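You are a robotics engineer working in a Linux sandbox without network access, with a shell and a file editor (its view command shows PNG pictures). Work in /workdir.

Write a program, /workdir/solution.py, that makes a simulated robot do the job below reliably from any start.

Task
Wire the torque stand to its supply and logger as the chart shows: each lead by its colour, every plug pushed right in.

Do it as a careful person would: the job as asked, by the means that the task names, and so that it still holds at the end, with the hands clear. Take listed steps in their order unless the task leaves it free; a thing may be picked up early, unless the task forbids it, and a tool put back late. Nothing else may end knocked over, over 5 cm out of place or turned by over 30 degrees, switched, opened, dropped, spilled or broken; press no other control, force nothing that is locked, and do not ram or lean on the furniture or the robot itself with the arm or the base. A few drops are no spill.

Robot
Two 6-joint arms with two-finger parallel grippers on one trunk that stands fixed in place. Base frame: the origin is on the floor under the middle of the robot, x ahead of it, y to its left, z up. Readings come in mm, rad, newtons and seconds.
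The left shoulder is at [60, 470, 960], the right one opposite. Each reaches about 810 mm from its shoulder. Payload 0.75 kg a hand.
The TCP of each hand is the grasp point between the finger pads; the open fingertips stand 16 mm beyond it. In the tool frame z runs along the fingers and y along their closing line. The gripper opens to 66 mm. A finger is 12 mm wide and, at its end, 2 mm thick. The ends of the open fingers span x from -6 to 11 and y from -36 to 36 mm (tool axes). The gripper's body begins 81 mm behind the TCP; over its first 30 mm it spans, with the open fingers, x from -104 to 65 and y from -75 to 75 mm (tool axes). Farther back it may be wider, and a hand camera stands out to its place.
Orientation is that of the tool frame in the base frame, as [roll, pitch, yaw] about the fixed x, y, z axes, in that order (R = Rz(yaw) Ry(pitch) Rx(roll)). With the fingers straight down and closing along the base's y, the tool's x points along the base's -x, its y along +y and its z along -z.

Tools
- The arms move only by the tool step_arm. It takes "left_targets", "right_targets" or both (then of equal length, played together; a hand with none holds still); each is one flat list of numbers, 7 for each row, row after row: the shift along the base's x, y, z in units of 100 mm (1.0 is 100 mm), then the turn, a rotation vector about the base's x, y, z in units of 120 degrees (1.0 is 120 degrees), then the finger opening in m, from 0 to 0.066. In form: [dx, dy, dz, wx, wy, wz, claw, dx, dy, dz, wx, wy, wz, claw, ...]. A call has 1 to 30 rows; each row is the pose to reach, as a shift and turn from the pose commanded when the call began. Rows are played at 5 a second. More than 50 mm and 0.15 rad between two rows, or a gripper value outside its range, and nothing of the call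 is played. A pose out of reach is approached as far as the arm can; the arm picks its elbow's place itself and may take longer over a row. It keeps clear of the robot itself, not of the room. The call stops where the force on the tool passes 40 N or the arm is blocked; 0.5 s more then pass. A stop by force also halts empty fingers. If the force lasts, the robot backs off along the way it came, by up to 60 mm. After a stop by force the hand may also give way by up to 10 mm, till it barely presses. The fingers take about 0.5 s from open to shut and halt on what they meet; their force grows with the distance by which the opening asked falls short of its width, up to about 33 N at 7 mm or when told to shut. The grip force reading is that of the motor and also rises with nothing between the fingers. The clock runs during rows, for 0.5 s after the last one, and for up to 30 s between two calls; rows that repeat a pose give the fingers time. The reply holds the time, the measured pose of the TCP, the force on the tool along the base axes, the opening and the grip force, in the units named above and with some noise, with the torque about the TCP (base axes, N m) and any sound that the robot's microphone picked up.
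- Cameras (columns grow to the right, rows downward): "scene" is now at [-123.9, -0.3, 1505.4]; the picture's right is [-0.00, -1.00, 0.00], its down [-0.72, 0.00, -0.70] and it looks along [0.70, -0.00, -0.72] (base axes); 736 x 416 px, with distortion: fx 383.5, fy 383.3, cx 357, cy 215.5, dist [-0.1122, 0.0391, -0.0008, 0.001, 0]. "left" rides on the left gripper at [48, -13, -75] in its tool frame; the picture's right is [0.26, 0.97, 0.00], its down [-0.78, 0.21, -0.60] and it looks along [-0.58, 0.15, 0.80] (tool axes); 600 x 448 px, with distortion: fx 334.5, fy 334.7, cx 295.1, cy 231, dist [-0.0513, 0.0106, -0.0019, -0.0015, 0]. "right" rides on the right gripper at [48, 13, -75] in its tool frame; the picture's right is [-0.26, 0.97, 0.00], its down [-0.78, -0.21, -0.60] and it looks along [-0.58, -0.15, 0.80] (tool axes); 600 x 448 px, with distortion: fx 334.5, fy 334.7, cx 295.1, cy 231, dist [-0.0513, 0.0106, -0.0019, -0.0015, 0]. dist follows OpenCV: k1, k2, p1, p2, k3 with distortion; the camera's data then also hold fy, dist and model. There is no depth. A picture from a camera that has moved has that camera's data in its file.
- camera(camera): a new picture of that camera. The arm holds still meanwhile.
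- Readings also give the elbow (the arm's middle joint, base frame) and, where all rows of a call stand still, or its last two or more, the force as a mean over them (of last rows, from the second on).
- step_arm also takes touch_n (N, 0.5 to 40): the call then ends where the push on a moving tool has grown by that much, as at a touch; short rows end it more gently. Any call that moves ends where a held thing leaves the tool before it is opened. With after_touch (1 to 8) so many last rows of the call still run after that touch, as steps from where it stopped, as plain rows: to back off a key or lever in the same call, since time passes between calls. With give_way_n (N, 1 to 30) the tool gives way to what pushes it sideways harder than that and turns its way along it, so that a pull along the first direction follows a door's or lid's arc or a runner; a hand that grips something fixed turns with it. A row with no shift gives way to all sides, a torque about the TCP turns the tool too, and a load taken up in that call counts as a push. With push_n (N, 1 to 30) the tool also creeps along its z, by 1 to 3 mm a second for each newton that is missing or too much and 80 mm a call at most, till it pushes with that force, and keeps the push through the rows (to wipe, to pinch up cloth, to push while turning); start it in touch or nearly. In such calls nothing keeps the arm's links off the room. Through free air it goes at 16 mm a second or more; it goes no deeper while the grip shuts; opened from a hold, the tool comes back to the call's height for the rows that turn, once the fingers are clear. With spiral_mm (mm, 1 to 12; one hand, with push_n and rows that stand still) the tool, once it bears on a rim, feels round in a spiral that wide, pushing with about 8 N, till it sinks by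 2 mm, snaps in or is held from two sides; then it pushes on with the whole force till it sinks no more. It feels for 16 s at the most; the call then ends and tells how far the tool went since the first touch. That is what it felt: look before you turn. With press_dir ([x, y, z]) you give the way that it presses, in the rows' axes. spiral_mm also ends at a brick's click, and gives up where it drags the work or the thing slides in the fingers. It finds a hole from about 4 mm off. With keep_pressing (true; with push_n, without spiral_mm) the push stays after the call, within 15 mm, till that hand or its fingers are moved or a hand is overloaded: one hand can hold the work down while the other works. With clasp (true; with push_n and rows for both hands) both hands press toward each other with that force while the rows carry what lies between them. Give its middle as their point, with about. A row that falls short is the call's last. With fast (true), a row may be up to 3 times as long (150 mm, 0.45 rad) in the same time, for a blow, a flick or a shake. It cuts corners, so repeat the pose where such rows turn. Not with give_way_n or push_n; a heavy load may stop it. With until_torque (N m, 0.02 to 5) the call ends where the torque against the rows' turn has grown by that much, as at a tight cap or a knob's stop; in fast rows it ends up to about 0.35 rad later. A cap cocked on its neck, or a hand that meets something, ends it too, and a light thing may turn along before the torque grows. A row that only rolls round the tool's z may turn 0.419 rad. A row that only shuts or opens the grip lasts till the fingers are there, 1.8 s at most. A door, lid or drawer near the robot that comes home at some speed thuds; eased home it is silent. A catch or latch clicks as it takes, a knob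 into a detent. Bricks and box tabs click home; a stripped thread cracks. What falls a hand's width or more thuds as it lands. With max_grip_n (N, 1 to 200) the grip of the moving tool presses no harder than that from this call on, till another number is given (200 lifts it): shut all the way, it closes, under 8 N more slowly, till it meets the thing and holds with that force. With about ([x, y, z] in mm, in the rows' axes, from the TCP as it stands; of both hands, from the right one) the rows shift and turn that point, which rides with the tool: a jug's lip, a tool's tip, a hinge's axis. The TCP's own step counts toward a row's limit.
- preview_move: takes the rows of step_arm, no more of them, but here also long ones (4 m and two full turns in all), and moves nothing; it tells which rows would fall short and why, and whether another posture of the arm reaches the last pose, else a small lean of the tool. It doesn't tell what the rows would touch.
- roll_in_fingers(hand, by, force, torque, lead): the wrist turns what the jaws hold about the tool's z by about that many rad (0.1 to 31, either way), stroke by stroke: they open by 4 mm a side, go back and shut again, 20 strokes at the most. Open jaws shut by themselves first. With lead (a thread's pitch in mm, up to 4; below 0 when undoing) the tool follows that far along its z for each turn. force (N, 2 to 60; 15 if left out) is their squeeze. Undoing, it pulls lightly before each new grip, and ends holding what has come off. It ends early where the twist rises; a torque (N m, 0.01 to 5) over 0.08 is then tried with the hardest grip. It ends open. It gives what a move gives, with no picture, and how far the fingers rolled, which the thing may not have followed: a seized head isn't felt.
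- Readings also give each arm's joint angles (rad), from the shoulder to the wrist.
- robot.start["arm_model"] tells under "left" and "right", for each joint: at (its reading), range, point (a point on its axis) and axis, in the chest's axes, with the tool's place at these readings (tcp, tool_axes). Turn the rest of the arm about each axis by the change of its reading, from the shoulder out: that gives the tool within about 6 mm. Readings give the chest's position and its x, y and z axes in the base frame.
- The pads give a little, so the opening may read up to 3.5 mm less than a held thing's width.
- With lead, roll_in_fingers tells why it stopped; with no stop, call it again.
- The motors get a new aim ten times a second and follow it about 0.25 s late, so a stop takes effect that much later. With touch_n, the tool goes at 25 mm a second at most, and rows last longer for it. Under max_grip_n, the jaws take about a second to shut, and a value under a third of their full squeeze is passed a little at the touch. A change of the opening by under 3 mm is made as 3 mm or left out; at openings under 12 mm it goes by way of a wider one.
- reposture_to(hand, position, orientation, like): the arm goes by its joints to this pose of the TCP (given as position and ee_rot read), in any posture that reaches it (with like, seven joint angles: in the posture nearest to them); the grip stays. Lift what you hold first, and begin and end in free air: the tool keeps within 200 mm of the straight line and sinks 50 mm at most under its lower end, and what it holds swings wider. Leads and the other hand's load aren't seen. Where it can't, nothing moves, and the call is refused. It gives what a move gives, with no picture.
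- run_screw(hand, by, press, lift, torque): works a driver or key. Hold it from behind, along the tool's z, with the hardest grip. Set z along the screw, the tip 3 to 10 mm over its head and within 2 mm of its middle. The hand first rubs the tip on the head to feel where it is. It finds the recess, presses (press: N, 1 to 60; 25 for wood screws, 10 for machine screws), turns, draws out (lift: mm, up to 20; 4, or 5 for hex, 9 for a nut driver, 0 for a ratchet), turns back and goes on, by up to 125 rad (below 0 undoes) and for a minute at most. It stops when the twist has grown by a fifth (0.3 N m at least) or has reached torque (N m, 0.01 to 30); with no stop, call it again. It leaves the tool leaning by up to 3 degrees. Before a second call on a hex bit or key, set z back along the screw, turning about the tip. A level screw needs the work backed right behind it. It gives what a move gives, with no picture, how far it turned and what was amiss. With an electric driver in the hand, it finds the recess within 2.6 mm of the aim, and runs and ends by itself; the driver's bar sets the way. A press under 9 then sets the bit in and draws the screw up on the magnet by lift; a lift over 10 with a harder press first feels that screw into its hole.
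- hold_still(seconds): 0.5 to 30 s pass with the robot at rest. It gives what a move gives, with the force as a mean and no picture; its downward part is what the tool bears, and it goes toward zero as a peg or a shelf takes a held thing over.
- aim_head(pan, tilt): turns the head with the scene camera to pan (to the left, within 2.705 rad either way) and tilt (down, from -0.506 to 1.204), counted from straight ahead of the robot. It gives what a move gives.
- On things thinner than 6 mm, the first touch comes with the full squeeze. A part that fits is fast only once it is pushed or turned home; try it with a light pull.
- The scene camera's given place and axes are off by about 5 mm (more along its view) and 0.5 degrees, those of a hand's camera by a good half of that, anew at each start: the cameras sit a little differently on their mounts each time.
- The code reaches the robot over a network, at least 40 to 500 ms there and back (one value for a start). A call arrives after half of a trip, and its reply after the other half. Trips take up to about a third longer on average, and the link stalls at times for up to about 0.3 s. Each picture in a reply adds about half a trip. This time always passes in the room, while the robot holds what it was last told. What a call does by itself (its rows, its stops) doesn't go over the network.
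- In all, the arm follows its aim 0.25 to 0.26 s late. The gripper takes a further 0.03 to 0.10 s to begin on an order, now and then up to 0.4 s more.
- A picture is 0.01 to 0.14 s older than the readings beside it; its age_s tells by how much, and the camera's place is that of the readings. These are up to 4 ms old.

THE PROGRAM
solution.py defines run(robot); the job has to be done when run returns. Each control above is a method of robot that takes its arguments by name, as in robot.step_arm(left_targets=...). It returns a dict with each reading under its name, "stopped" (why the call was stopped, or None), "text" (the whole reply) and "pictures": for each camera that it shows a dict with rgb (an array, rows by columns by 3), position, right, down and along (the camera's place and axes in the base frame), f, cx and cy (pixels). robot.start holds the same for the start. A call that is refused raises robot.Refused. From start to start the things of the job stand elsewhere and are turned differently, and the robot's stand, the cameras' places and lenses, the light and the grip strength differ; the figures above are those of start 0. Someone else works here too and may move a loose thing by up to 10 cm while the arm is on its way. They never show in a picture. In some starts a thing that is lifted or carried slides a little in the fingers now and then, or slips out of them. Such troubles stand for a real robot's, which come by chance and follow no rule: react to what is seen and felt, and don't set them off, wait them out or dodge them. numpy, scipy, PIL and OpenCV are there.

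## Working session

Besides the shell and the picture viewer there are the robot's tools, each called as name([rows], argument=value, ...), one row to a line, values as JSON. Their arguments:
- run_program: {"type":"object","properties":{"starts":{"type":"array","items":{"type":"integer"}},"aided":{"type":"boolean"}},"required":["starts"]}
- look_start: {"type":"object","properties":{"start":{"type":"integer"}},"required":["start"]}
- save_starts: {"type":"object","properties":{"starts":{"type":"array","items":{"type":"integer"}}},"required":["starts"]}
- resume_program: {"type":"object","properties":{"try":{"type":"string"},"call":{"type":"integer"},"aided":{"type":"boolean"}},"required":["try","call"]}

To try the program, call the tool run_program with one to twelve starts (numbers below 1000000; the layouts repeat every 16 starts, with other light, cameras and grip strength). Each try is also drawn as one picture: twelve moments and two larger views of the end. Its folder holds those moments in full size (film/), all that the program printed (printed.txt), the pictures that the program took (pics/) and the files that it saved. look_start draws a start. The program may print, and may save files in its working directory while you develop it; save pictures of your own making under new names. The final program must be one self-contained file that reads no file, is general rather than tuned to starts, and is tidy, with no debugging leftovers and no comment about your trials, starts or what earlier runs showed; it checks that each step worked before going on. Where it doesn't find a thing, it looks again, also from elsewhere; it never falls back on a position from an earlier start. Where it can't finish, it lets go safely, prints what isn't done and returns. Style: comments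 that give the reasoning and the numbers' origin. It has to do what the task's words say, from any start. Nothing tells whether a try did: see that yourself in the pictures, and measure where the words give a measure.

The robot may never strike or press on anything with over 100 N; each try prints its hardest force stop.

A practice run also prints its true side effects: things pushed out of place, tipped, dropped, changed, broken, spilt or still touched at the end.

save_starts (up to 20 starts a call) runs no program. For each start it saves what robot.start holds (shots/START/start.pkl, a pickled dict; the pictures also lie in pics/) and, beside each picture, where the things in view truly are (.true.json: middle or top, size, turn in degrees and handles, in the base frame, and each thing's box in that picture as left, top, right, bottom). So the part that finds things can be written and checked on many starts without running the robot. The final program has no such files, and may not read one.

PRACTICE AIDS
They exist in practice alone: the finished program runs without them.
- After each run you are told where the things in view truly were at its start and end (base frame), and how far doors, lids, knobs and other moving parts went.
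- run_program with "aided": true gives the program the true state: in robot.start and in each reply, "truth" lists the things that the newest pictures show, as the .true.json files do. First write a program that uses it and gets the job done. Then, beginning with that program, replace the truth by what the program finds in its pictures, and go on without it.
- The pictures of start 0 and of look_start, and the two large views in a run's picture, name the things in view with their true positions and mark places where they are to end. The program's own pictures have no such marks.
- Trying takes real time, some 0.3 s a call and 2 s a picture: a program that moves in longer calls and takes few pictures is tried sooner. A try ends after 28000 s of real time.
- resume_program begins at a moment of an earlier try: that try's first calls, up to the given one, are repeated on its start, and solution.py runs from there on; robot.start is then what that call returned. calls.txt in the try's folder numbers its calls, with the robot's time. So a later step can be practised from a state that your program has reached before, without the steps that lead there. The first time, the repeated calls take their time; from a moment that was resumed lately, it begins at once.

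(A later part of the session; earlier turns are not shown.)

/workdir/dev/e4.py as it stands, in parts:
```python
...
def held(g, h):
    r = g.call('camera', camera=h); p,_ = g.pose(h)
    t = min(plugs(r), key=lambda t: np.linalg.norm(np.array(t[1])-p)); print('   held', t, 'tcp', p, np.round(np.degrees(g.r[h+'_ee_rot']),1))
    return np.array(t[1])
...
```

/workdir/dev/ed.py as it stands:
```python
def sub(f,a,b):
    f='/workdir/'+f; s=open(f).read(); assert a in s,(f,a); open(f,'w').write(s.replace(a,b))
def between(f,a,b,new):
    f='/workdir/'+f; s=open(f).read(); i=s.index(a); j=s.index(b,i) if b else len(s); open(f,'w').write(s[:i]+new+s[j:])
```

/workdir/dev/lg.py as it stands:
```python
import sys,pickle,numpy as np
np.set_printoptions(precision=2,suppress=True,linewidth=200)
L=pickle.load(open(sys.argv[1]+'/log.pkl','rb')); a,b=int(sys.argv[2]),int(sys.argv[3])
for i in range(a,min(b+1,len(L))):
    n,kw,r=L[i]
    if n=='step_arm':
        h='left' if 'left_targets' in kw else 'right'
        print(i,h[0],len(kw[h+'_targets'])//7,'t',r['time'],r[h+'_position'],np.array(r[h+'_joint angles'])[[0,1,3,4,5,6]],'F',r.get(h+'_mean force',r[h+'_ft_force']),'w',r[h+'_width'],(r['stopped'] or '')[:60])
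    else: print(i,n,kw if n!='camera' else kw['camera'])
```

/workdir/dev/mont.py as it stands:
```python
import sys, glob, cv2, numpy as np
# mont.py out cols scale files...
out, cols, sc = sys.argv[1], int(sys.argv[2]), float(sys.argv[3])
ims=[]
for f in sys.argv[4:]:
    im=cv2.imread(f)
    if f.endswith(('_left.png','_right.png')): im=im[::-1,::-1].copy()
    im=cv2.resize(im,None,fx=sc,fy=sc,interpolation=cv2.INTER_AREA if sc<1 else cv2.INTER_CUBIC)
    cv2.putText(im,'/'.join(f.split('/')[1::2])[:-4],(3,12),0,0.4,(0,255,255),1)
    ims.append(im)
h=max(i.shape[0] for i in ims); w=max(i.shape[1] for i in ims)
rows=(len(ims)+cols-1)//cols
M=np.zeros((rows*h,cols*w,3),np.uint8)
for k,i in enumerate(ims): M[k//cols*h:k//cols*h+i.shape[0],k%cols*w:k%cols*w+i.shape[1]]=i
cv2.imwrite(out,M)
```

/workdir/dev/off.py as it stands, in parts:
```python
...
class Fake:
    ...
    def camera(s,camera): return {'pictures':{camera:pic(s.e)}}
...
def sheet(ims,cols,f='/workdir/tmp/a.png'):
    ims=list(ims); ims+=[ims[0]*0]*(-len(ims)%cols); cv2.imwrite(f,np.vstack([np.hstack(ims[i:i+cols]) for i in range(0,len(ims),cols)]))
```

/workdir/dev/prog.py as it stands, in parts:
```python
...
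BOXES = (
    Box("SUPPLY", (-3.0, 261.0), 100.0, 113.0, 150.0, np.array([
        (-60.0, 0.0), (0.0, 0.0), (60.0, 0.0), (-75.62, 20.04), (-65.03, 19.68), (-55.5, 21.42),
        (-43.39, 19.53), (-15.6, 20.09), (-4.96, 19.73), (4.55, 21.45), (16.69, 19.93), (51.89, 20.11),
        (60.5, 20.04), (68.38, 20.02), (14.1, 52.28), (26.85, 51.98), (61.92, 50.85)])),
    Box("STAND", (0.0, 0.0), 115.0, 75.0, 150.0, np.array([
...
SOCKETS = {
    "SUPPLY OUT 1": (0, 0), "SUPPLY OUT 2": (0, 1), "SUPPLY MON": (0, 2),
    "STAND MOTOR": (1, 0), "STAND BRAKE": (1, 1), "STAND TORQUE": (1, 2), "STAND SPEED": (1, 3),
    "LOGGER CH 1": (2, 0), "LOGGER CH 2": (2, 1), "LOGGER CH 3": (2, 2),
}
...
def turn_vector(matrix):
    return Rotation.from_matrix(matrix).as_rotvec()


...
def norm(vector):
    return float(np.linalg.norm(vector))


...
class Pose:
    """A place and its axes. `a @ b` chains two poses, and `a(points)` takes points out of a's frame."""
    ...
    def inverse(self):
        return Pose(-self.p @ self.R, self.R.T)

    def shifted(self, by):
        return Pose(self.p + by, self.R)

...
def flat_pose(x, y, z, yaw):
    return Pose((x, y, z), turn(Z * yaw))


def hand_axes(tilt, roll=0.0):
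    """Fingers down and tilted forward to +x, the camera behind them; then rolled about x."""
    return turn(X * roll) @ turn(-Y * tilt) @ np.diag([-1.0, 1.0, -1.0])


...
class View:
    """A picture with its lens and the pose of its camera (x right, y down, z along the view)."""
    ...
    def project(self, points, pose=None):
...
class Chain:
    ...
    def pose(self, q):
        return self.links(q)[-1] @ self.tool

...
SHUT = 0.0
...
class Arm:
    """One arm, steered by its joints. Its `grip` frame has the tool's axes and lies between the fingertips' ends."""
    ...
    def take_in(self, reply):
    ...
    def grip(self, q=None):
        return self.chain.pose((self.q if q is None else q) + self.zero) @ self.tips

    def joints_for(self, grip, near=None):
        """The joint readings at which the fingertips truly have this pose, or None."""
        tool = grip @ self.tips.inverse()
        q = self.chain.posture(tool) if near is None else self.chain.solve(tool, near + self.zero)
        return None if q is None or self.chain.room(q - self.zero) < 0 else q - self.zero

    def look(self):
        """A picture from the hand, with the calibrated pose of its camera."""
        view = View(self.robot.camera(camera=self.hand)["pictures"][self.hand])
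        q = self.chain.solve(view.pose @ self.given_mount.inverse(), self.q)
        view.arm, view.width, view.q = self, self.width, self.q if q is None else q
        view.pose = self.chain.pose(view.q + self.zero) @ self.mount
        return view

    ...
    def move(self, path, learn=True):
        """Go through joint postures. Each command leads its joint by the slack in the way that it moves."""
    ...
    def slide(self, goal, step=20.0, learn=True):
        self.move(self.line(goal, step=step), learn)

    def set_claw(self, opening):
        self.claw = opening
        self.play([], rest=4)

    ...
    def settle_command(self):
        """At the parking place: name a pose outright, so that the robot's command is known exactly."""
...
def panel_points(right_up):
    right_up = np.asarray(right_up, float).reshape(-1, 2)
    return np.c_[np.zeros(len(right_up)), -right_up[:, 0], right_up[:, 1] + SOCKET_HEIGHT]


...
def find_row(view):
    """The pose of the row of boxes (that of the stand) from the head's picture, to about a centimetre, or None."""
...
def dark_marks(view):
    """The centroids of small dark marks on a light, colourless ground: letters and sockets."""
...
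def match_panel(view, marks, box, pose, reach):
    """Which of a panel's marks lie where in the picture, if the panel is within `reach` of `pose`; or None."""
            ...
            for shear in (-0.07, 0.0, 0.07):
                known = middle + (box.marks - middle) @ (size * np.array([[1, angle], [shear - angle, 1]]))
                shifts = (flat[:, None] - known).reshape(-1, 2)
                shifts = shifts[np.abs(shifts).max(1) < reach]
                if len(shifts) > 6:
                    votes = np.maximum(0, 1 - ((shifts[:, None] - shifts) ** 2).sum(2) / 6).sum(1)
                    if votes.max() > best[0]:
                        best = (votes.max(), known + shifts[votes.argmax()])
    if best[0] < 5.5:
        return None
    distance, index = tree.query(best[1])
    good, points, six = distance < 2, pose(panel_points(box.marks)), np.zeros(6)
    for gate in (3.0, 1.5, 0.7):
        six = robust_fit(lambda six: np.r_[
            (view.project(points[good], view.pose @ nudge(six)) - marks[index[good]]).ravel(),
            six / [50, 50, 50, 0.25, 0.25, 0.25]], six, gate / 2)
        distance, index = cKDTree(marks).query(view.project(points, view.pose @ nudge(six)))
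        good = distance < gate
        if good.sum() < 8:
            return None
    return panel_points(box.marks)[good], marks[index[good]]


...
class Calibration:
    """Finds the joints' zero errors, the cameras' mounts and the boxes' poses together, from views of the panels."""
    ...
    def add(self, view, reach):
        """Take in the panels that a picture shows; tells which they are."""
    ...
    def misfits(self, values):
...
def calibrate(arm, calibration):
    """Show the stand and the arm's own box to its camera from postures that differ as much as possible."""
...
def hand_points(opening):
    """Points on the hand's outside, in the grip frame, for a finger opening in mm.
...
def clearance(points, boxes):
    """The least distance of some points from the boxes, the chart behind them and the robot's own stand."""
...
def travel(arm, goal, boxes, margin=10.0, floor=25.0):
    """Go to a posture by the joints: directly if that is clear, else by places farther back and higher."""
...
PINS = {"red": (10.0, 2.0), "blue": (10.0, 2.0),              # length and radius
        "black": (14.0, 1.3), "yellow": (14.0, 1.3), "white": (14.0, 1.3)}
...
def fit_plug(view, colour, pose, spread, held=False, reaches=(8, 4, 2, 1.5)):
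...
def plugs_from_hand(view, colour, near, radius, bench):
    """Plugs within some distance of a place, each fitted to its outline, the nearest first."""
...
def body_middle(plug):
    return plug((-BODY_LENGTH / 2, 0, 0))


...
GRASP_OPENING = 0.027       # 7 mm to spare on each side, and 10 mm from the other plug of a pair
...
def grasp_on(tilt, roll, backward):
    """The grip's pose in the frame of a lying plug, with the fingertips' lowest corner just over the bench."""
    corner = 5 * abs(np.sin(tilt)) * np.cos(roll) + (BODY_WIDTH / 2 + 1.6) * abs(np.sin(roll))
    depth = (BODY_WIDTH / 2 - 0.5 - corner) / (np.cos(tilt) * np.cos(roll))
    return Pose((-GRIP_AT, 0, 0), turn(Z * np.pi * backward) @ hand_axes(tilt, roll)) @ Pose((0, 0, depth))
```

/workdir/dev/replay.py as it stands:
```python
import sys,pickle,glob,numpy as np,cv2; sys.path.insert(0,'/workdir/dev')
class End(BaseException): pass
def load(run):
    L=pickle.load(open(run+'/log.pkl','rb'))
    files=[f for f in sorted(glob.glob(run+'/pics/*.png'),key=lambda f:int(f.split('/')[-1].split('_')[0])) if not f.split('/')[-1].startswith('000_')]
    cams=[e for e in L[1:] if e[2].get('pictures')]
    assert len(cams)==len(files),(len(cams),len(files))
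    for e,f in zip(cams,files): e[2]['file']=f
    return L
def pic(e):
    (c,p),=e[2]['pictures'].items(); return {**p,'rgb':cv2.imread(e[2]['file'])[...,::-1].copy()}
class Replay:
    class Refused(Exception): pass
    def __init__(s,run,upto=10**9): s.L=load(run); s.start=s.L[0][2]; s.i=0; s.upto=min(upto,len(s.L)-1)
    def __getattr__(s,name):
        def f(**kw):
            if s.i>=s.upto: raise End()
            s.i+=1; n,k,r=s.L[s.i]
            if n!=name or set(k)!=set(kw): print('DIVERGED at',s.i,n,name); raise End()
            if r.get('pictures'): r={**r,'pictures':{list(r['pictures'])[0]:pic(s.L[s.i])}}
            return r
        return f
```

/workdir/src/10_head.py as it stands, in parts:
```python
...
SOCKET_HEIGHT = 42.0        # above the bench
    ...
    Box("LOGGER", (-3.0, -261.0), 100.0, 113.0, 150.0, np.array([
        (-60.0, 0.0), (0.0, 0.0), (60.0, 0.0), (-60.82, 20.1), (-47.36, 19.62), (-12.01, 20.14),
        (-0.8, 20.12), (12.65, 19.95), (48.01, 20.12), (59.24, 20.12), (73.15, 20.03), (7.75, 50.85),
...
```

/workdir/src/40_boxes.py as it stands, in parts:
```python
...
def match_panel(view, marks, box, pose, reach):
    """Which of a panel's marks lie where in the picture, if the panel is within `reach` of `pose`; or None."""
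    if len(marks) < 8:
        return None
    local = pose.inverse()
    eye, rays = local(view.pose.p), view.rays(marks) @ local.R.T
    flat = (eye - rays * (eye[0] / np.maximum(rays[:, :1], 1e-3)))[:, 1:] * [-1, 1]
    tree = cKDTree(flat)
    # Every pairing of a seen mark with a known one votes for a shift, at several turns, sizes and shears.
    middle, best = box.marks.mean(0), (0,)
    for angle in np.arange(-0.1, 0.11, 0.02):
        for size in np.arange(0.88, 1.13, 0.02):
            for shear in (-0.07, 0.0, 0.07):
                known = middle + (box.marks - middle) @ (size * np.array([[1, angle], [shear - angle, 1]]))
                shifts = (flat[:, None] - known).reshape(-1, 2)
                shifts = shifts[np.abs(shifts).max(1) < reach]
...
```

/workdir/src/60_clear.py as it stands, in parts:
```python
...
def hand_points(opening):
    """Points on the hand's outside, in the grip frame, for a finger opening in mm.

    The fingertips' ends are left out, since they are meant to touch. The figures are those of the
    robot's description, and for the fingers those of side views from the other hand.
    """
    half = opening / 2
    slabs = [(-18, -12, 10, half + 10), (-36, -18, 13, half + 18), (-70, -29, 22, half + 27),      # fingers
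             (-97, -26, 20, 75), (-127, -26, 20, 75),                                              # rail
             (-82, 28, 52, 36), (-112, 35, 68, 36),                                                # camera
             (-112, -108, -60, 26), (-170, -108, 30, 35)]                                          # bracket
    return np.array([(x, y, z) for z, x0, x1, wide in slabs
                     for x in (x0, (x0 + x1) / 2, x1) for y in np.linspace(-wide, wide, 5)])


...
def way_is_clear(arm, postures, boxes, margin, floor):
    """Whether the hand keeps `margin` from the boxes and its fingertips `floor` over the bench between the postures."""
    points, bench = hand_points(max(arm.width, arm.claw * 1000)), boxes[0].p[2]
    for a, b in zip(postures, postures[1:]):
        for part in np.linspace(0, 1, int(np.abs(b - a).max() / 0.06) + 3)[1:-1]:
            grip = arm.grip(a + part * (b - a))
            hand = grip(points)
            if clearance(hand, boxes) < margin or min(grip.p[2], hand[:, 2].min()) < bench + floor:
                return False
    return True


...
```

View /workdir/tmp/a.png

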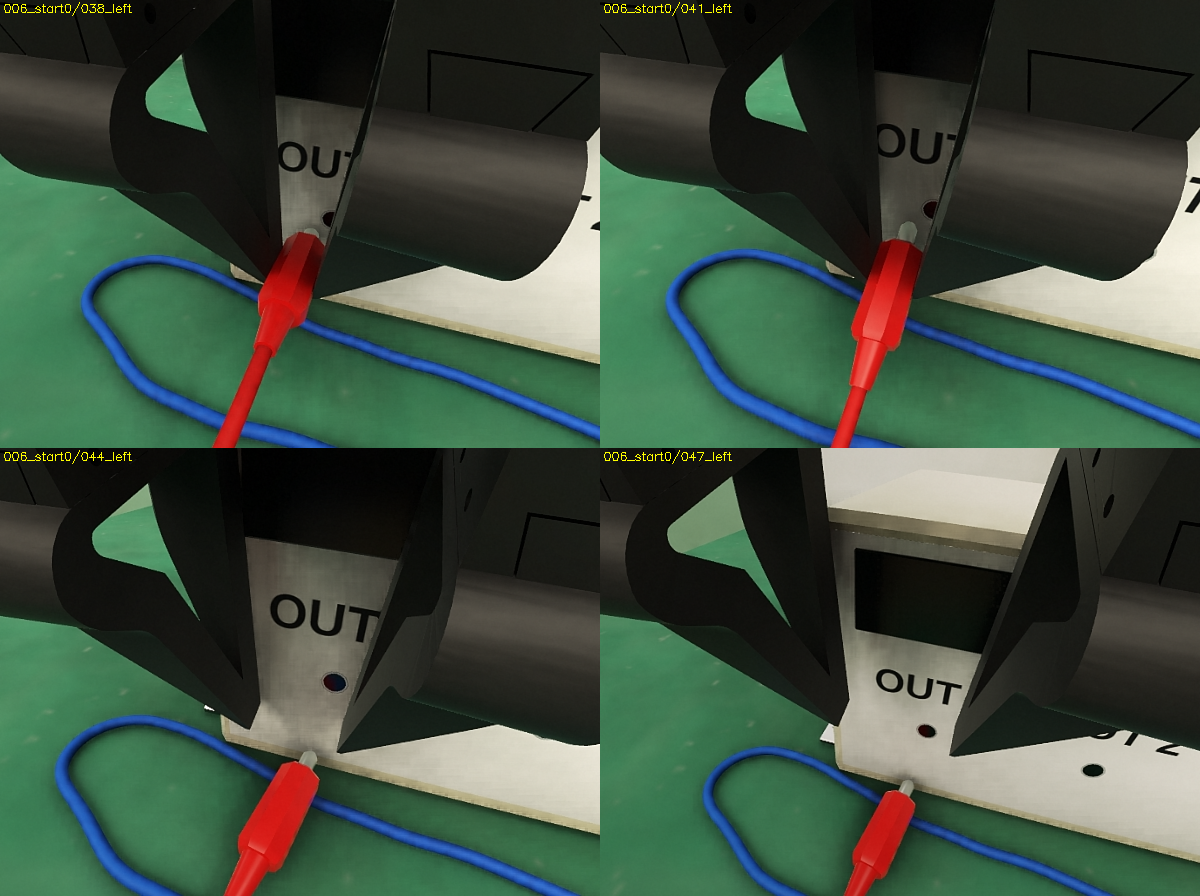

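```bash
cd /workdir; head -8 runs/014_start8/calls.txt; tail -3 runs/014_start8/calls.txt
cat > dev/wrap.py <<'EOF'

import pickle as _pk, time as _tm, traceback as _tb, builtins as _bi, io as _io, base64 as _b64, zlib as _zl, copyreg as _cr
_out=[]; _log=[]; _base=[0]; _cks={}
def note(*a): _out.append('[%d] '%(len(_log)-1+_base[0])+" ".join(np.array2string(x,precision=2,suppress_small=True,max_line_width=200) if isinstance(x,np.ndarray) else '%.2f'%x if isinstance(x,(float,np.floating)) else str(x) for x in a))
def print(*a): note('PRINT',*a); _bi.print(*a)
class _P(_pk.Pickler):
    def persistent_id(s,o):
        if isinstance(o,_Proxy): return 'robot'
        if isinstance(o,type) and globals().get(o.__name__) is o and o.__module__==Pose.__module__: return o.__name__
        if isinstance(o,np.ndarray) and o.size>100000: return 'none'
def checkpoint(job,tag=''):
    f=_io.BytesIO(); _P(f).dump(job); n=len(_log)-1+_base[0]; _cks[n]=_zl.compress(f.getvalue()); _log[-1][2]['ck']=tag
def restore(robot,blob=None):
    class U(_pk.Unpickler):
        def persistent_load(s,k): return robot if k=='robot' else None if k=='none' else globals()[k]
    return U(_io.BytesIO(_zl.decompress(blob or _b64.b64decode(_CK[1])))).load()
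class _Proxy:
    def __init__(s, robot): s._r=robot; s.start=robot.start; s.Refused=robot.Refused; _log.append(('start',None,robot.start)); s.last=robot.start
    def __getattr__(s, name):
        def f(**kw):
            r=getattr(s._r,name)(**kw); s.last=r
            k=dict(r)
            if k.get('pictures'): k['pictures']={c:{**p,'rgb':None} for c,p in k['pictures'].items()}
            _log.append((name,kw,k))
            if r.get('stopped'): note('STOPPED',r['stopped'][:150])
            for l in r.get('text','').split('\n'):
                if any(w in l for w in ('sound','click','thud','heard','microphone','snap','out of reach')): note('TEXT',l[:200])
            return r
        return f
_run=run
def run(robot):
    t=_tm.time()
    if '_CK' in globals(): _base[0]=_CK[0]
    try: _run(_Proxy(robot))
    except Exception: note(_tb.format_exc()); _bi.print(_tb.format_exc()[-600:])
    finally:
        note('real',_tm.time()-t,'cpu',_tm.process_time())
        _pk.dump(_log,open('log.pkl','wb')); _pk.dump(_cks,open('cks.pkl','wb')); open('out.txt','w').write('\n'.join(_out)+'\n')
EOF
cat > dev/build.py <<'EOF'
import sys, glob, re, pickle, base64
# build.py [dev files...] [run:call] -> solution.py;   lines ending in "#DEV" are dropped from the final file
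parts=sorted(glob.glob('/workdir/src/*.py'))
txt=''.join(open(p).read() for p in parts).rstrip()+'\n'
open('/workdir/dev/prog.py','w').write(txt+'\ndef note(*a): pass\ndef checkpoint(*a): pass\n')
args=sys.argv[1:]; ck=''
if args==['final']: open('/workdir/solution.py','w').write(''.join(l for l in txt.splitlines(True) if not l.rstrip().endswith('#DEV')))
elif args:
    if ':' in args[-1]:
        run,n=args.pop().split(':'); C=pickle.load(open(f'/workdir/runs/{run}/cks.pkl','rb'))
        if int(n) not in C: sys.exit('checkpoints: %s'%sorted(C))
        ck='_CK=(%d,%r)\n'%(int(n),base64.b64encode(C[int(n)]))
    open('/workdir/solution.py','w').write(txt+'\n'+ck+''.join(open('/workdir/dev/'+f).read()+'\n' for f in [a for a in args if a!='dev']+['wrap.py']))
EOF
cat > dev/x3.py <<'EOF'
class J: pass
def socket_pose(cal,name):
    b,m=SOCKETS[name]; return cal.boxes[b]@Pose(panel_points(BOXES[b].marks[m])[0])
def x_pick(job,a,c,P):
    cal=job.cal
    for back,roll,tilt in product((0,),(0,.15,-.15,.3,-.3),(.35,.45,.28)):
        g=grasp_on(tilt,roll,back); G=P@g; q=a.joints_for(G)
        if q is not None and a.joints_for(G@Pose((0,0,-65))) is not None and clearance(G(hand_points(28)),cal.boxes)>4: break
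    a.set_claw(GRASP_OPENING)
    travel(a,a.joints_for(G@Pose((0,0,-65))),cal.boxes,3)
    f=plugs_from_hand(a.look(),c,body_middle(P),20,cal.bench)[0]; note('hover',f.pose.p-P.p,np.degrees(f.pose.yaw-P.yaw),f.share)
    P=flat_pose(*f.pose.p,f.pose.yaw)
    a.slide(P@g@Pose((0,0,-20))); f=fit_plug(a.look(),c,P,[2,2,2,.1,.05,.05]); note('near',f.pose.p-P.p,np.degrees(f.pose.yaw-P.yaw),f.share,'z',f.pose.p[2]-cal.bench)
    P=flat_pose(*f.pose.p,f.pose.yaw)
    a.slide(P@g@Pose((0,0,-7))); note('mid',(P@g).inverse()(a.grip().p),a.force)
    a.slide(P@g@Pose((0,0,2)),learn=False); note('down',(P@g).inverse()(a.grip().p),a.force)
    a.set_claw(0.017); a.set_claw(SHUT); note('width',a.width,(P@g).inverse()(a.grip().p))
    here=a.grip(); rel=P.inverse()@here; held=(Pose(rel.p*[1,0,1],hand_axes(tilt))).inverse()
    a.slide(here.shifted(Z*40),learn=False)
    v=a.look(); f=fit_plug(v,c,a.grip(v.q)@held,[2,2,1.5,.03,.1,.03],held=True); h2=a.grip(v.q).inverse()@f.pose
    d=held.inverse()@h2; note('held',d.p,np.degrees(turn_vector(d.R)),f.share,a.width)
    return h2
def tip_in(a,c,held,S): 
    T=S.inverse()@a.grip()@held@Pose((PINS[c][0],0,0)); return np.r_[T.p,np.degrees(turn_vector(T.R))]
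def run(robot):
    job=J(); job.arms=arms=[Arm(robot,h) for h in ('left','right')]
    for a in arms: a.move([a.parking],learn=False); a.settle_command()
    robot.aim_head(pan=0.,tilt=0.85)
    r=robot.camera(camera='scene'); scene=View(r['pictures']['scene']); job.truth=truth=[t for t in r['truth'] if 'plug' in t['name']]
    job.cal=cal=Calibration(arms,find_row(scene))
    for a in arms[::-1]:
        n=calibrate(a,cal); note(a.hand,'views',n)
        travel(a,a.parking,cal.boxes)
    note('ck'); checkpoint(job)
    for t in truth: note(t['name'],t['centre'],t['yaw'])
    t=[t for t in truth if t['name'].startswith('red')][0]; c='red'
    P=flat_pose(*t['centre'][:2],cal.bench+6.5,np.radians(t['yaw']-90))@Pose((20-PINS[c][0]/2,0,0))
    job.held=held=x_pick(job,a,c,P); S=socket_pose(cal,'SUPPLY OUT 1')
    goal=lambda gap:S@Pose((-gap-PINS[c][0],0,0))@held.inverse()
    travel(a,a.joints_for(goal(30)),cal.boxes,3); note(tip_in(a,c,held,S)); a.look()
    for gap in (18,10):
        a.slide(goal(gap)); note(tip_in(a,c,held,S)); v=a.look(); m=dark_marks(v); u=v.project(S.p); note('hole',u,m[np.argmin(np.linalg.norm(m-u,axis=1))]-u if len(m) else None)
    note('ck'); checkpoint(job)
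EOF
python3 dev/build.py x3.py
```

```text
1 3.3 s step_arm
2 4.3 s reposture_to
3 8.2 s step_arm
4 9.2 s reposture_to
5 10.5 s aim_head
6 10.8 s camera
7 18.8 s step_arm
8 19.1 s camera
113 273.6 s camera
114 275.5 s step_arm
115 280.1 s step_arm
```

run_program(starts=[0], aided=true)

```text
start 0: the program ran to its end; ended at 279 s after 104 calls; force stops 2, the hardest at 70 N; side effects: none; picture: runs/015_start0/film.png
truly, at the start (base frame, mm): red lead middle [357.0, 430.0, 743.0]; red plug middle [374.0, 298.0, 746.0], turned 16.0 degrees; red plug middle [411.0, 309.0, 746.0], turned 16.0 degrees; blue lead middle [491.0, 354.0, 743.0]; blue plug middle [439.0, 232.0, 746.0], turned -26.0 degrees; blue plug middle [473.0, 216.0, 746.0], turned -26.0 degrees; black lead middle [395.0, -9.0, 742.0]; black plug middle [432.0, 109.0, 746.0], turned 32.0 degrees; black plug middle [465.0, 128.0, 746.0], turned 32.0 degrees; yellow lead middle [447.0, -124.0, 743.0]; yellow plug middle [421.0, 3.0, 746.0], turned 3.0 degrees; yellow plug middle [459.0, 5.0, 746.0], turned 3.0 degrees; white lead middle [416.0, -304.0, 743.0]; white plug middle [365.0, -180.0, 746.0], turned 14.0 degrees; white plug middle [402.0, -171.0, 746.0], turned 14.0 degrees
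truly, at the end (base frame, mm): red lead middle [357.0, 430.0, 743.0]; red plug middle [374.0, 298.0, 746.0], turned 16.0 degrees; red plug middle [411.0, 309.0, 746.0], turned 16.0 degrees; blue lead middle [491.0, 354.0, 743.0]; blue plug middle [439.0, 232.0, 746.0], turned -26.0 degrees; blue plug middle [473.0, 216.0, 746.0], turned -26.0 degrees; black lead middle [395.0, -9.0, 742.0]; black plug middle [432.0, 109.0, 746.0], turned 32.0 degrees; black plug middle [465.0, 128.0, 746.0], turned 32.0 degrees; yellow lead middle [447.0, -124.0, 743.0]; yellow plug middle [421.0, 3.0, 746.0], turned 3.0 degrees; yellow plug middle [459.0, 5.0, 746.0], turned 3.0 degrees; white lead middle [416.0, -304.0, 743.0]; white plug middle [365.0, -180.0, 746.0], turned 14.0 degrees; white plug middle [402.0, -171.0, 746.0], turned 14.0 degrees
se((0,0,2)),learn=False); note('down',(P@g).inverse()(a.grip().p),a.force)
    ~~~~~~~^^^^^^^^^^^^^^^^^^^^^^^^^^^^^^^
  File "solution.py", line 355, in slide
    self.move(self.line(goal, step=step), learn)
    ~~~~~~~~~^^^^^^^^^^^^^^^^^^^^^^^^^^^^^^^^^^^
  File "solution.py", line 332, in move
    raise Trouble(f"the {self.hand} arm was stopped: {self.reply['stopped'] or 'out of reach'}")
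<run_path>.Trouble: the left arm was stopped: stopped in row 3 (left hand): the force on the tool passed its limit at 45 N (the readings are from after the stop); the commanded pose is now the measured one
```

```bash
cd /workdir; grep -v '^ ' runs/015_start0/out.txt | cut -c1-220; python3 dev/lg.py runs/015_start0 96 104; grep -n -i 'stop' runs/015_start0/calls.txt
```

```text
[42] STOPPED stopped in row 12 (right hand): the force on the tool passed its limit at 70 N (the readings are from after the stop); the commanded pose is now the m
[51] right views 2
[96] left views 2
[97] ck
[97] red plug [374.0, 298.0, 746.0] 16.00
[97] red plug [411.0, 309.0, 746.0] 16.00
[97] blue plug [439.0, 232.0, 746.0] -26.00
[97] blue plug [473.0, 216.0, 746.0] -26.00
[97] black plug [432.0, 109.0, 746.0] 32.00
[97] black plug [465.0, 128.0, 746.0] 32.00
[97] yellow plug [421.0, 3.0, 746.0] 3.00
[97] yellow plug [459.0, 5.0, 746.0] 3.00
[97] white plug [365.0, -180.0, 746.0] 14.00
[97] white plug [402.0, -171.0, 746.0] 14.00
[100] hover [-6.36  1.7  -0.77] 0.41 0.99
[102] near [ 0.95 -0.06  0.25] 0.04 0.97 z 5.97
[103] mid [-0.84  0.48 -5.92] [-2.92  1.47  2.45]
[104] STOPPED stopped in row 3 (left hand): the force on the tool passed its limit at 45 N (the readings are from after the stop); the commanded pose is now the mea
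[104] Traceback (most recent call last):
<run_path>.Trouble: the left arm was stopped: stopped in row 3 (left hand): the force on the tool passed its limit at 45 N (the readings are from after the stop); the commanded pose is now the measured one

[104] real 189.62 cpu 17.36
96 camera left
97 l 22 t 267.4 [249.8, 477.7, 1088.2] [-0.05 -0.58  2.    0.01  1.68 -0.05] F [1.05, -0.53, -2.75] w 66.0 
98 l 5 t 269.3 [249.6, 477.7, 1089.0] [-0.05 -0.58  2.    0.01  1.68 -0.06] F [0.63, -0.5, -2.75] w 27.0 
99 l 18 t 273.5 [372.4, 316.8, 820.8] [ 0.29  0.2   2.26  0.56  0.56 -1.54] F [1.01, 0.1, 2.12] w 27.0 
100 camera left
101 l 5 t 275.4 [368.9, 299.4, 773.0] [ 0.35  0.35  2.27  0.73  0.41 -1.68] F [-0.94, 0.75, 2.18] w 27.0 
102 camera left
103 l 3 t 276.8 [370.9, 295.9, 759.4] [ 0.36  0.4   2.25  0.78  0.39 -1.72] F [-2.92, 1.47, 2.45] w 27.0 
104 l 3 t 278.6 [371.2, 295.1, 756.9] [ 0.36  0.41  2.25  0.82  0.38 -1.77] F [-15.81, 13.81, 24.67] w 26.5 stopped in row 3 (left hand): the force on the tool passed i
```

```bash
cd /workdir; ls runs/015_start0/pics/*.png | wc -l; python3 dev/mont.py tmp/a.png 4 0.5 $(ls runs/015_start0/pics/*right.png | tail -n +2| head -8); cat > dev/t12.py <<'EOF'
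from off import *
L=load('runs/015_start0'); rob=Fake(L[0][2]); A={h:Arm(rob,h) for h in ('left','right')}
def view(i):
    h=L[i][1]['camera']
    if h=='scene': return View(pic(L[i]))
    j=max(k for k in range(i) if 'left_position' in L[k][2]); A[h].take_in(L[j][2]); rob.e=L[i]; return A[h].look()
cams=[i for i,e in enumerate(L) if e[0]=='camera']
row=find_row(view(cams[0])); print(row.p,row.yaw)
cal=Calibration(list(A.values()),row); g=0
for i in cams[1:8]:
    v=view(i); r=cal.add(v,45 if g<2 else 20); g+=bool(r); print(i,r,len(dark_marks(v)),cal.values[12:].round(1),[m.std().round(1) for m in cal.misfits(cal.values)])
EOF
python3 dev/t12.py
```

```text
45
[534.  53. 740.] 0.0050000000000003375
8 [] 34 [0. 0. 0. 0. 0. 0. 0. 0. 0. 0. 0. 0. 0. 0. 0. 0. 0. 0. 0. 0. 0. 0. 0. 0. 0.] []
11 [2] 58 [-0.   0.3 -0.2  0.1 -0.3 -0.1 -0.  -0.2  0.2 -0.  -0.1 -0.1 -0.2 -0.3  0.1  0.1 -0.  -0.  -0.   0.  -0.  -0.  -0.  -0.   0. ] [np.float64(0.6)]
14 [1] 30 [-0.1  0.3 -0.1  0.2 -0.3 -0.3  0.2 -0.   0.3 -0.5  0.1 -0.  -0.4 -0.3  0.   0.  -0.   0.  -0.  -0.1 -0.  -0.3  0.  -0.   0.3] [np.float64(0.6), np.float64(0.3)]
16 [] 34 [-0.1  0.3 -0.1  0.2 -0.3 -0.3  0.2 -0.   0.3 -0.5  0.1 -0.  -0.4 -0.3  0.   0.  -0.   0.  -0.  -0.1 -0.  -0.3  0.  -0.   0.3] [np.float64(0.6), np.float64(0.3)]
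18 [] 61 [-0.1  0.3 -0.1  0.2 -0.3 -0.3  0.2 -0.   0.3 -0.5  0.1 -0.  -0.4 -0.3  0.   0.  -0.   0.  -0.  -0.1 -0.  -0.3  0.  -0.   0.3] [np.float64(0.6), np.float64(0.3)]
21 [] 14 [-0.1  0.3 -0.1  0.2 -0.3 -0.3  0.2 -0.   0.3 -0.5  0.1 -0.  -0.4 -0.3  0.   0.  -0.   0.  -0.  -0.1 -0.  -0.3  0.  -0.   0.3] [np.float64(0.6), np.float64(0.3)]
23 [] 17 [-0.1  0.3 -0.1  0.2 -0.3 -0.3  0.2 -0.   0.3 -0.5  0.1 -0.  -0.4 -0.3  0.   0.  -0.   0.  -0.  -0.1 -0.  -0.3  0.  -0.   0.3] [np.float64(0.6), np.float64(0.3)]
```

View /workdir/tmp/a.png

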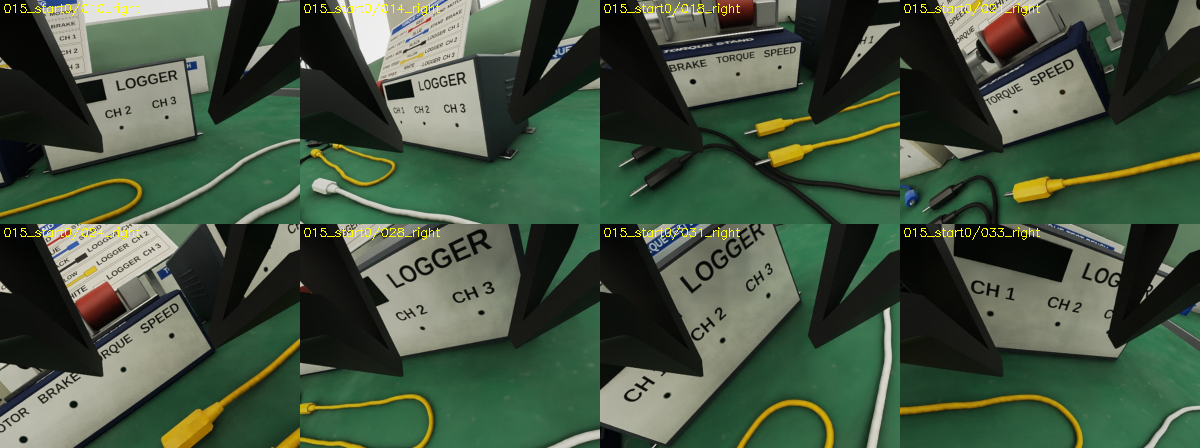

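```bash
cd /workdir; cat >> dev/t12.py <<'EOF'
ims=[]
for i in cams[1:9]:
    v=view(i); pts=np.vstack([b(panel_points(B.marks)) for b,B in zip(cal.boxes,BOXES)]); im=np.uint8(v.rgb[...,::-1]).copy()
    for p in v.project(pts): cv2.circle(im,tuple(np.int32(p)),4,(255,0,255),-1)
    for p in dark_marks(v): cv2.circle(im,tuple(np.int32(p)),2,(0,255,255),-1)
    ims.append(cv2.resize(im[::-1,::-1],None,fx=.6,fy=.6,interpolation=cv2.INTER_AREA))
sheet(ims,4)
EOF
python3 dev/t12.py >/dev/null; python3 dev/lg.py runs/015_start0 38 43;  python3 dev/lg.py runs/015_start0 5 12
```

```text
38 r 18 t 103.6 [467.2, -213.8, 807.6] [ 0.58  0.5   1.78 -0.07  0.57  0.17] F [4.87, 3.15, -2.32] w 66.0 
39 camera right
40 r 15 t 107.7 [469.3, -154.6, 813.3] [ 0.89  0.91  1.11 -0.65  1.42  1.43] F [-4.47, -5.45, 1.52] w 66.0 
41 camera right
42 r 18 t 111.1 [513.4, -117.3, 866.7] [ 0.9   0.64  1.59 -1.32  0.76  1.52] F [-2.7, -5.0, 0.9] w 66.0 stopped in row 12 (right hand): the force on the tool passed
43 r 13 t 114.7 [470.8, -210.7, 819.9] [ 0.71  0.45  2.   -1.35  0.39  2.5 ] F [3.26, 3.45, -3.21] w 66.0 
5 aim_head {'pan': 0.0, 'tilt': 0.85}
6 camera scene
7 r 27 t 17.4 [401.1, -232.5, 820.0] [ 0.87  0.36  2.27 -1.69  0.58  2.41] F [0.58, 0.5, 1.74] w 66.0 
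8 camera right
9 r 30 t 24.6 [342.7, -315.6, 794.8] [ 0.37  0.25  2.28  0.4   0.57 -0.55] F [3.6, 1.3, -4.1] w 66.0 
10 r 21 t 29.5 [449.1, -336.0, 818.7] [ 0.07  0.35  2.3   1.74  0.57 -2.43] F [0.59, 0.44, 1.92] w 66.0 
11 camera right
12 r 30 t 36.8 [391.4, -34.0, 833.9] [0.89 0.76 1.18 0.1  1.13 0.47] F [-4.6, -5.1, 0.3] w 66.0 
```

View /workdir/tmp/a.png

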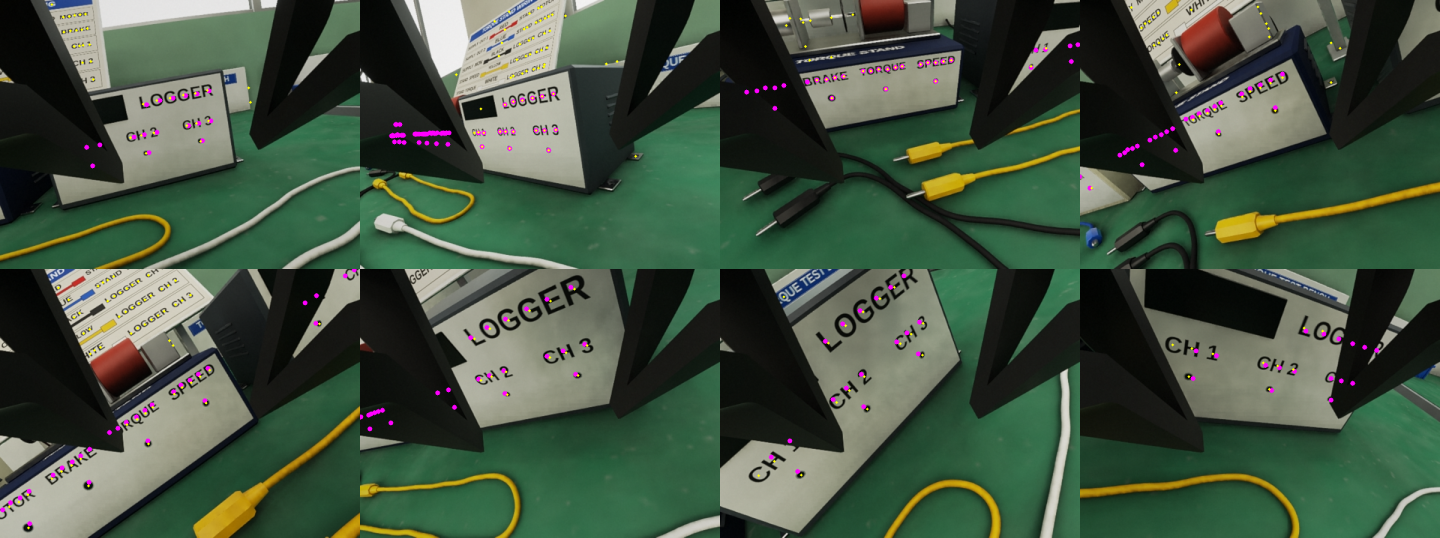

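```bash
cd /workdir; cat > dev/t13.py <<'EOF'
exec(open('dev/t12.py').read().split('for i in cams[1:8]')[0])
import inspect
src=inspect.getsource(match_panel).replace("    if best[0] < 5.5:","    print('votes',best[0],end=' ')\n    if best[0] < 5.5:").replace("        if good.sum() < 8:","        print(good.sum(),np.median(distance).round(1),end=' | ')\n        if good.sum() < 8:").replace("    for gate in","    print('pairs',good.sum(),end=' ')\n    for gate in")
exec(src)
for i in cams[1:9]:
    v=view(i); m=dark_marks(v)
    for b in (1,2): match_panel(v,m,BOXES[b],cal.boxes[b],45); print(' <',i,b)
EOF
python3 dev/t13.py; grep -n "def robust_fit" -A3 src/*
```

```text
[534.  53. 740.] 0.0050000000000003375
votes 0  < 8 1
votes 3.728020675243374  < 8 2
votes 0  < 11 1
votes 6.378400307868065 pairs 7 17 0.3 | 17 0.1 | 17 0.1 |  < 11 2
votes 11.915599173592746 pairs 18 18 0.1 | 18 0.1 | 18 0.1 |  < 14 1
votes 1.992194184747413  < 14 2
votes 11.929547444529591 pairs 12 12 11.8 | 12 11.8 | 12 11.7 |  < 16 1
votes 0  < 16 2
votes 8.087255670692937 pairs 10 20 0.1 | 20 0.1 | 20 0.1 |  < 18 1
votes 0  < 18 2
votes 0  < 21 1
votes 13.529646156092179 pairs 14 14 0.2 | 14 0.2 | 14 0.1 |  < 21 2
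votes 0  < 23 1
votes 14.488036038741736 pairs 15 15 0.2 | 15 0.2 | 15 0.2 |  < 23 2
votes 0  < 25 1
votes 3.2930293950066156  < 25 2
src/20_geom.py:66:def robust_fit(residuals, start, scale):
src/20_geom.py-67-    return least_squares(residuals, start, loss="cauchy", f_scale=scale, max_nfev=25).x
src/20_geom.py-68-
src/20_geom.py-69-
```

```bash
cd /workdir; cat >> dev/t13.py <<'EOF'
print('-----')
for i in cams[1:4]: cal.add(view(i),45)
for i in cams[4:9]:
    v=view(i); m=dark_marks(v)
    for b in (1,2): match_panel(v,m,BOXES[b],cal.boxes[b],20); print(' <',i,b)
ims=[]
for i in (8,25):
    v=view(i); im=np.uint8(v.rgb[...,::-1]).copy()
    for p in dark_marks(v): cv2.circle(im,tuple(np.int32(p)),2,(0,255,255),-1)
    ims.append(im[::-1,::-1])
sheet(ims,2)
EOF
python3 dev/t13.py | sed -n '/-----/,$p'
```

```text
-----
votes 1.9935333287344332  < 16 1
votes 0  < 16 2
votes 3.169680308080828  < 18 1
votes 0  < 18 2
votes 0  < 21 1
votes 3.6594553433365826  < 21 2
votes 0  < 23 1
votes 3.710427172119883  < 23 2
votes 0  < 25 1
votes 1.9884274615518864  < 25 2
```

View /workdir/tmp/a.png

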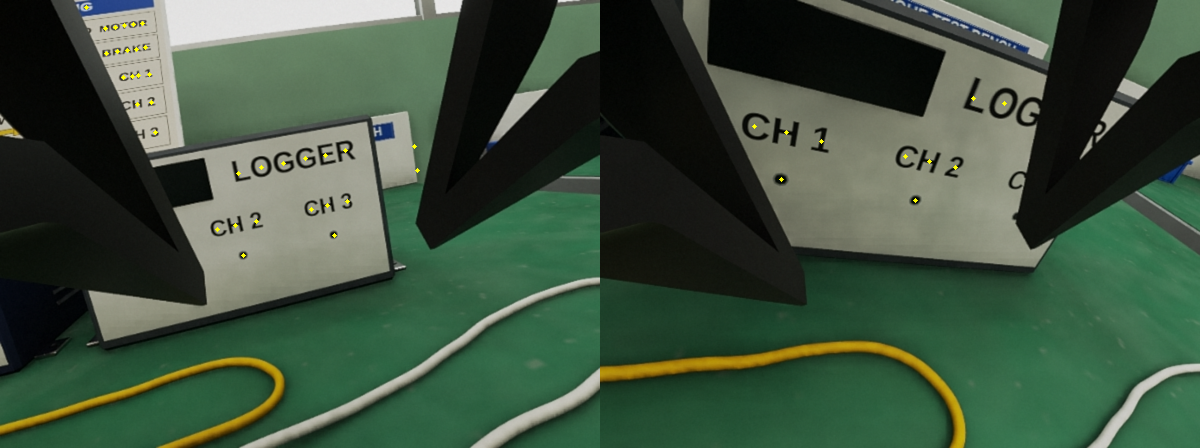

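```bash
cd /workdir/dev; cat > /tmp/e.py <<'EOF'
from ed import *
sub('src/40_boxes.py',"[:, 1:] * [-1, 1]\n","[:, 1:] * [-1, 1] - [0, SOCKET_HEIGHT]\n")
sub('src/10_head.py',"(60.0, 0.0), (-60.82, 20.1),","(60.0, 0.0), (-72.0, 20.13), (-60.82, 20.1),")
sub('src/60_clear.py','''    The fingertips' ends are left out, since they are meant to touch. The figures are those of the
    robot's description, and for the fingers those of side views from the other hand.
''','''    The figures are those of the robot's description, and for the fingers those of side views from the other hand.
''')
sub('src/60_clear.py',"slabs = [(-18, -12, 10, half + 10), (-36, -18, 13, half + 18), (-70, -29, 22, half + 27),      # fingers",
 "slabs = [(0, -5, 5, half + 2), (-18, -12, 10, half + 10), (-36, -18, 13, half + 18),           # fingers\n             (-70, -29, 22, half + 27),")
sub('src/60_clear.py',"min(grip.p[2], hand[:, 2].min()) < bench + floor","hand[:, 2].min() < bench + floor")
sub('dev/x3.py',"""    a.slide(P@g@Pose((0,0,-7))); note('mid',(P@g).inverse()(a.grip().p),a.force)
    a.slide(P@g@Pose((0,0,2)),learn=False); note('down',(P@g).inverse()(a.grip().p),a.force)
""","""    for d in (-7,-4,-2,-1,0,1,2,3):
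        a.slide(P@g@Pose((0,0,d)),learn=d<-3); note('down',d,(P@g).inverse()(a.grip().p),a.force,a.reply['left_ft_torque'])
        if a.force[2]>15: break
""")
EOF
PYTHONPATH=$PYTHONPATH:. python3 /tmp/e.py; cd ..; python3 dev/build.py x3.py; python3 dev/t12.py | cut -c1-30
```

```text
[534.  53. 740.] 0.00500000000
8 [2] 34 [-0.1  0.4 -0.2 -0.  
11 [2] 58 [-0.2  0.1  0.1  0.3
14 [1] 30 [-0.2 -0.   0.2  0.3
16 [1] 34 [-0.1 -0.   0.3  0.3
18 [1] 61 [-0.2 -0.1  0.3  0.3
21 [2] 14 [-0.2 -0.1  0.3  0.3
23 [2] 17 [-0.2 -0.1  0.2  0.3
```

run_program(starts=[0], aided=true)

```text
start 0: the program ran to its end; ended at 217 s after 83 calls; force stops 0; side effects: ts red lead a is still touched; picture: runs/016_start0/film.png
truly, at the start (base frame, mm): red lead middle [357.0, 430.0, 743.0]; red plug middle [374.0, 298.0, 746.0], turned 16.0 degrees; red plug middle [411.0, 309.0, 746.0], turned 16.0 degrees; blue lead middle [491.0, 354.0, 743.0]; blue plug middle [439.0, 232.0, 746.0], turned -26.0 degrees; blue plug middle [473.0, 216.0, 746.0], turned -26.0 degrees; black lead middle [395.0, -9.0, 742.0]; black plug middle [432.0, 109.0, 746.0], turned 32.0 degrees; black plug middle [465.0, 128.0, 746.0], turned 32.0 degrees; yellow lead middle [447.0, -124.0, 743.0]; yellow plug middle [421.0, 3.0, 746.0], turned 3.0 degrees; yellow plug middle [459.0, 5.0, 746.0], turned 3.0 degrees; white lead middle [416.0, -304.0, 743.0]; white plug middle [365.0, -180.0, 746.0], turned 14.0 degrees; white plug middle [402.0, -171.0, 746.0], turned 14.0 degrees
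truly, at the end (base frame, mm): red lead middle [369.0, 419.0, 750.0]; red plug middle [488.0, 371.0, 781.0], turned 89.0 degrees; red plug middle [412.0, 308.0, 746.0], turned 12.0 degrees; blue lead middle [491.0, 354.0, 743.0]; blue plug middle [439.0, 232.0, 746.0], turned -26.0 degrees; blue plug middle [473.0, 216.0, 746.0], turned -26.0 degrees; black lead middle [395.0, -9.0, 742.0]; black plug middle [432.0, 109.0, 746.0], turned 32.0 degrees; black plug middle [465.0, 128.0, 746.0], turned 32.0 degrees; yellow lead middle [447.0, -124.0, 743.0]; yellow plug middle [421.0, 3.0, 746.0], turned 3.0 degrees; yellow plug middle [459.0, 5.0, 746.0], turned 3.0 degrees; white lead middle [416.0, -304.0, 743.0]; white plug middle [365.0, -180.0, 746.0], turned 14.0 degrees; white plug middle [402.0, -171.0, 746.0], turned 14.0 degrees
```

```bash
cd /workdir; grep -v 'plug \[' runs/016_start0/out.txt | cut -c1-220
```

```text
[30] right views 11
[60] left views 11
[61] ck
[64] hover [-0.75  3.01 -1.01] 0.34 1.00
[66] near [0.3  0.44 0.69] 0.07 0.98 z 6.18
[67] down -7 [ 0.13  0.19 -6.84] [-2.97  1.41  2.08] [-0.05, 0.09, -0.04]
[68] down -4 [-0.04  1.12 -4.24] [-3.18  1.67  2.54] [0.0, 0.12, -0.07]
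[69] down -2 [ 0.71  0.11 -1.73] [ 1.13 -0.51  1.91] [0.06, -0.01, -0.05]
[70] down -1 [-0.38  0.15 -0.83] [-1.65  2.12  3.86] [0.03, 0.1, -0.02]
[71] down 0 [-0.37  0.16 -0.83] [-3.02  2.83  5.35] [0.01, 0.05, -0.01]
[72] down 1 [-0.39  0.35 -0.72] [-6.61  6.29 10.77] [0.12, 0.03, 0.05]
[73] down 2 [-0.2   0.5  -0.68] [-11.09   8.17  16.54] [0.26, -0.11, 0.16]
[75] width 11.80 [-1.05  2.71 -0.6 ]
[77] held [ 0.62  0.35 -0.49] [0.05 1.66 0.62] 0.92 11.80
[78] [-30.75   1.47  -1.18   0.14   0.12   0.03]
[80] [-19.06   1.66  -1.34  -0.01   0.13   0.3 ]
[81] hole [271.51 244.8 ] [0.23 1.76]
[82] [-10.95   0.93  -0.62   0.     0.13   0.12]
[83] hole [278.47 234.26] [-0.41  0.88]
[83] ck
[83] real 169.01 cpu 19.06
```

```bash
cd /workdir; sed -n '1,/^def run/p' dev/x3.py | head -n -1 > dev/xc.py; cat > dev/x4.py <<'EOF'
def run(robot):
    job=restore(robot); a=job.arms[0]; cal=job.cal; held=job.held; c='red'; S=socket_pose(cal,'SUPPLY OUT 1')
    goal=lambda gap:S@Pose((-gap-PINS[c][0],0,0))@held.inverse()
    def refit():
        v=a.look(); f=fit_plug(v,c,a.grip(v.q)@held,[2,1,1.5,.03,.1,.03],held=True); d=held.inverse()@a.grip(v.q).inverse()@f.pose
        m=dark_marks(v); u=v.project(S.p)
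        note('  inhand',d.p,np.degrees(turn_vector(d.R)),f.share,'hole',m[np.argmin(np.linalg.norm(m-u,axis=1))]-u if len(m) else None)
    for gap in (7,5,3.5,2,1,0,-1,-2,-3,-4,-5,-6,-7,-8,-9,-10,-11,-12,-13,-14,-15,-16,-17,-18):
        a.slide(goal(gap),learn=gap>0); note(gap,tip_in(a,c,held,S),a.force,a.reply['left_ft_torque'])
        if gap in (2,-4,-8): refit()
        if a.force[0]<-30: break
    refit(); note(a.reply['text'])
    x=tip_in(a,c,held,S)[0]; a.slide(goal(-x+0.3),learn=False); note('unload',tip_in(a,c,held,S),a.force)
    a.set_claw(0.027); note('open',tip_in(a,c,held,S),a.force); a.look()
    a.slide(a.grip()@Pose((0,0,-25))); a.look(); a.slide(a.grip().shifted(-30*X)); a.look()
EOF
python3 dev/build.py xc.py x4.py 016_start0:83
```

```text
(no output)
```

resume_program(try="016_start0", call=83)

```text
start 0: the program ran to its end; ended at 254 s after 35 calls; force stops 0; side effects: none; picture: runs/017_start0/film.png
truly, at the start (base frame, mm): red lead middle [357.0, 430.0, 743.0]; red plug middle [374.0, 298.0, 746.0], turned 16.0 degrees; red plug middle [411.0, 309.0, 746.0], turned 16.0 degrees; blue lead middle [491.0, 354.0, 743.0]; blue plug middle [439.0, 232.0, 746.0], turned -26.0 degrees; blue plug middle [473.0, 216.0, 746.0], turned -26.0 degrees; black lead middle [395.0, -9.0, 742.0]; black plug middle [432.0, 109.0, 746.0], turned 32.0 degrees; black plug middle [465.0, 128.0, 746.0], turned 32.0 degrees; yellow lead middle [447.0, -124.0, 743.0]; yellow plug middle [421.0, 3.0, 746.0], turned 3.0 degrees; yellow plug middle [459.0, 5.0, 746.0], turned 3.0 degrees; white lead middle [416.0, -304.0, 743.0]; white plug middle [365.0, -180.0, 746.0], turned 14.0 degrees; white plug middle [402.0, -171.0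, 746.0], turned 14.0 degrees
truly, at the end (base frame, mm): red lead middle [381.0, 416.0, 745.0]; red plug middle [503.0, 371.0, 775.0], turned 88.0 degrees; red plug middle [414.0, 306.0, 746.0], turned 3.0 degrees; blue lead middle [491.0, 354.0, 743.0]; blue plug middle [439.0, 232.0, 746.0], turned -26.0 degrees; blue plug middle [473.0, 216.0, 746.0], turned -26.0 degrees; black lead middle [395.0, -9.0, 742.0]; black plug middle [432.0, 109.0, 746.0], turned 32.0 degrees; black plug middle [465.0, 128.0, 746.0], turned 32.0 degrees; yellow lead middle [447.0, -124.0, 743.0]; yellow plug middle [421.0, 3.0, 746.0], turned 3.0 degrees; yellow plug middle [459.0, 5.0, 746.0], turned 3.0 degrees; white lead middle [416.0, -304.0, 743.0]; white plug middle [365.0, -180.0, 746.0], turned 14.0 degrees; white plug middle [402.0, -171.0, 746.0], turned 14.0 degrees
```

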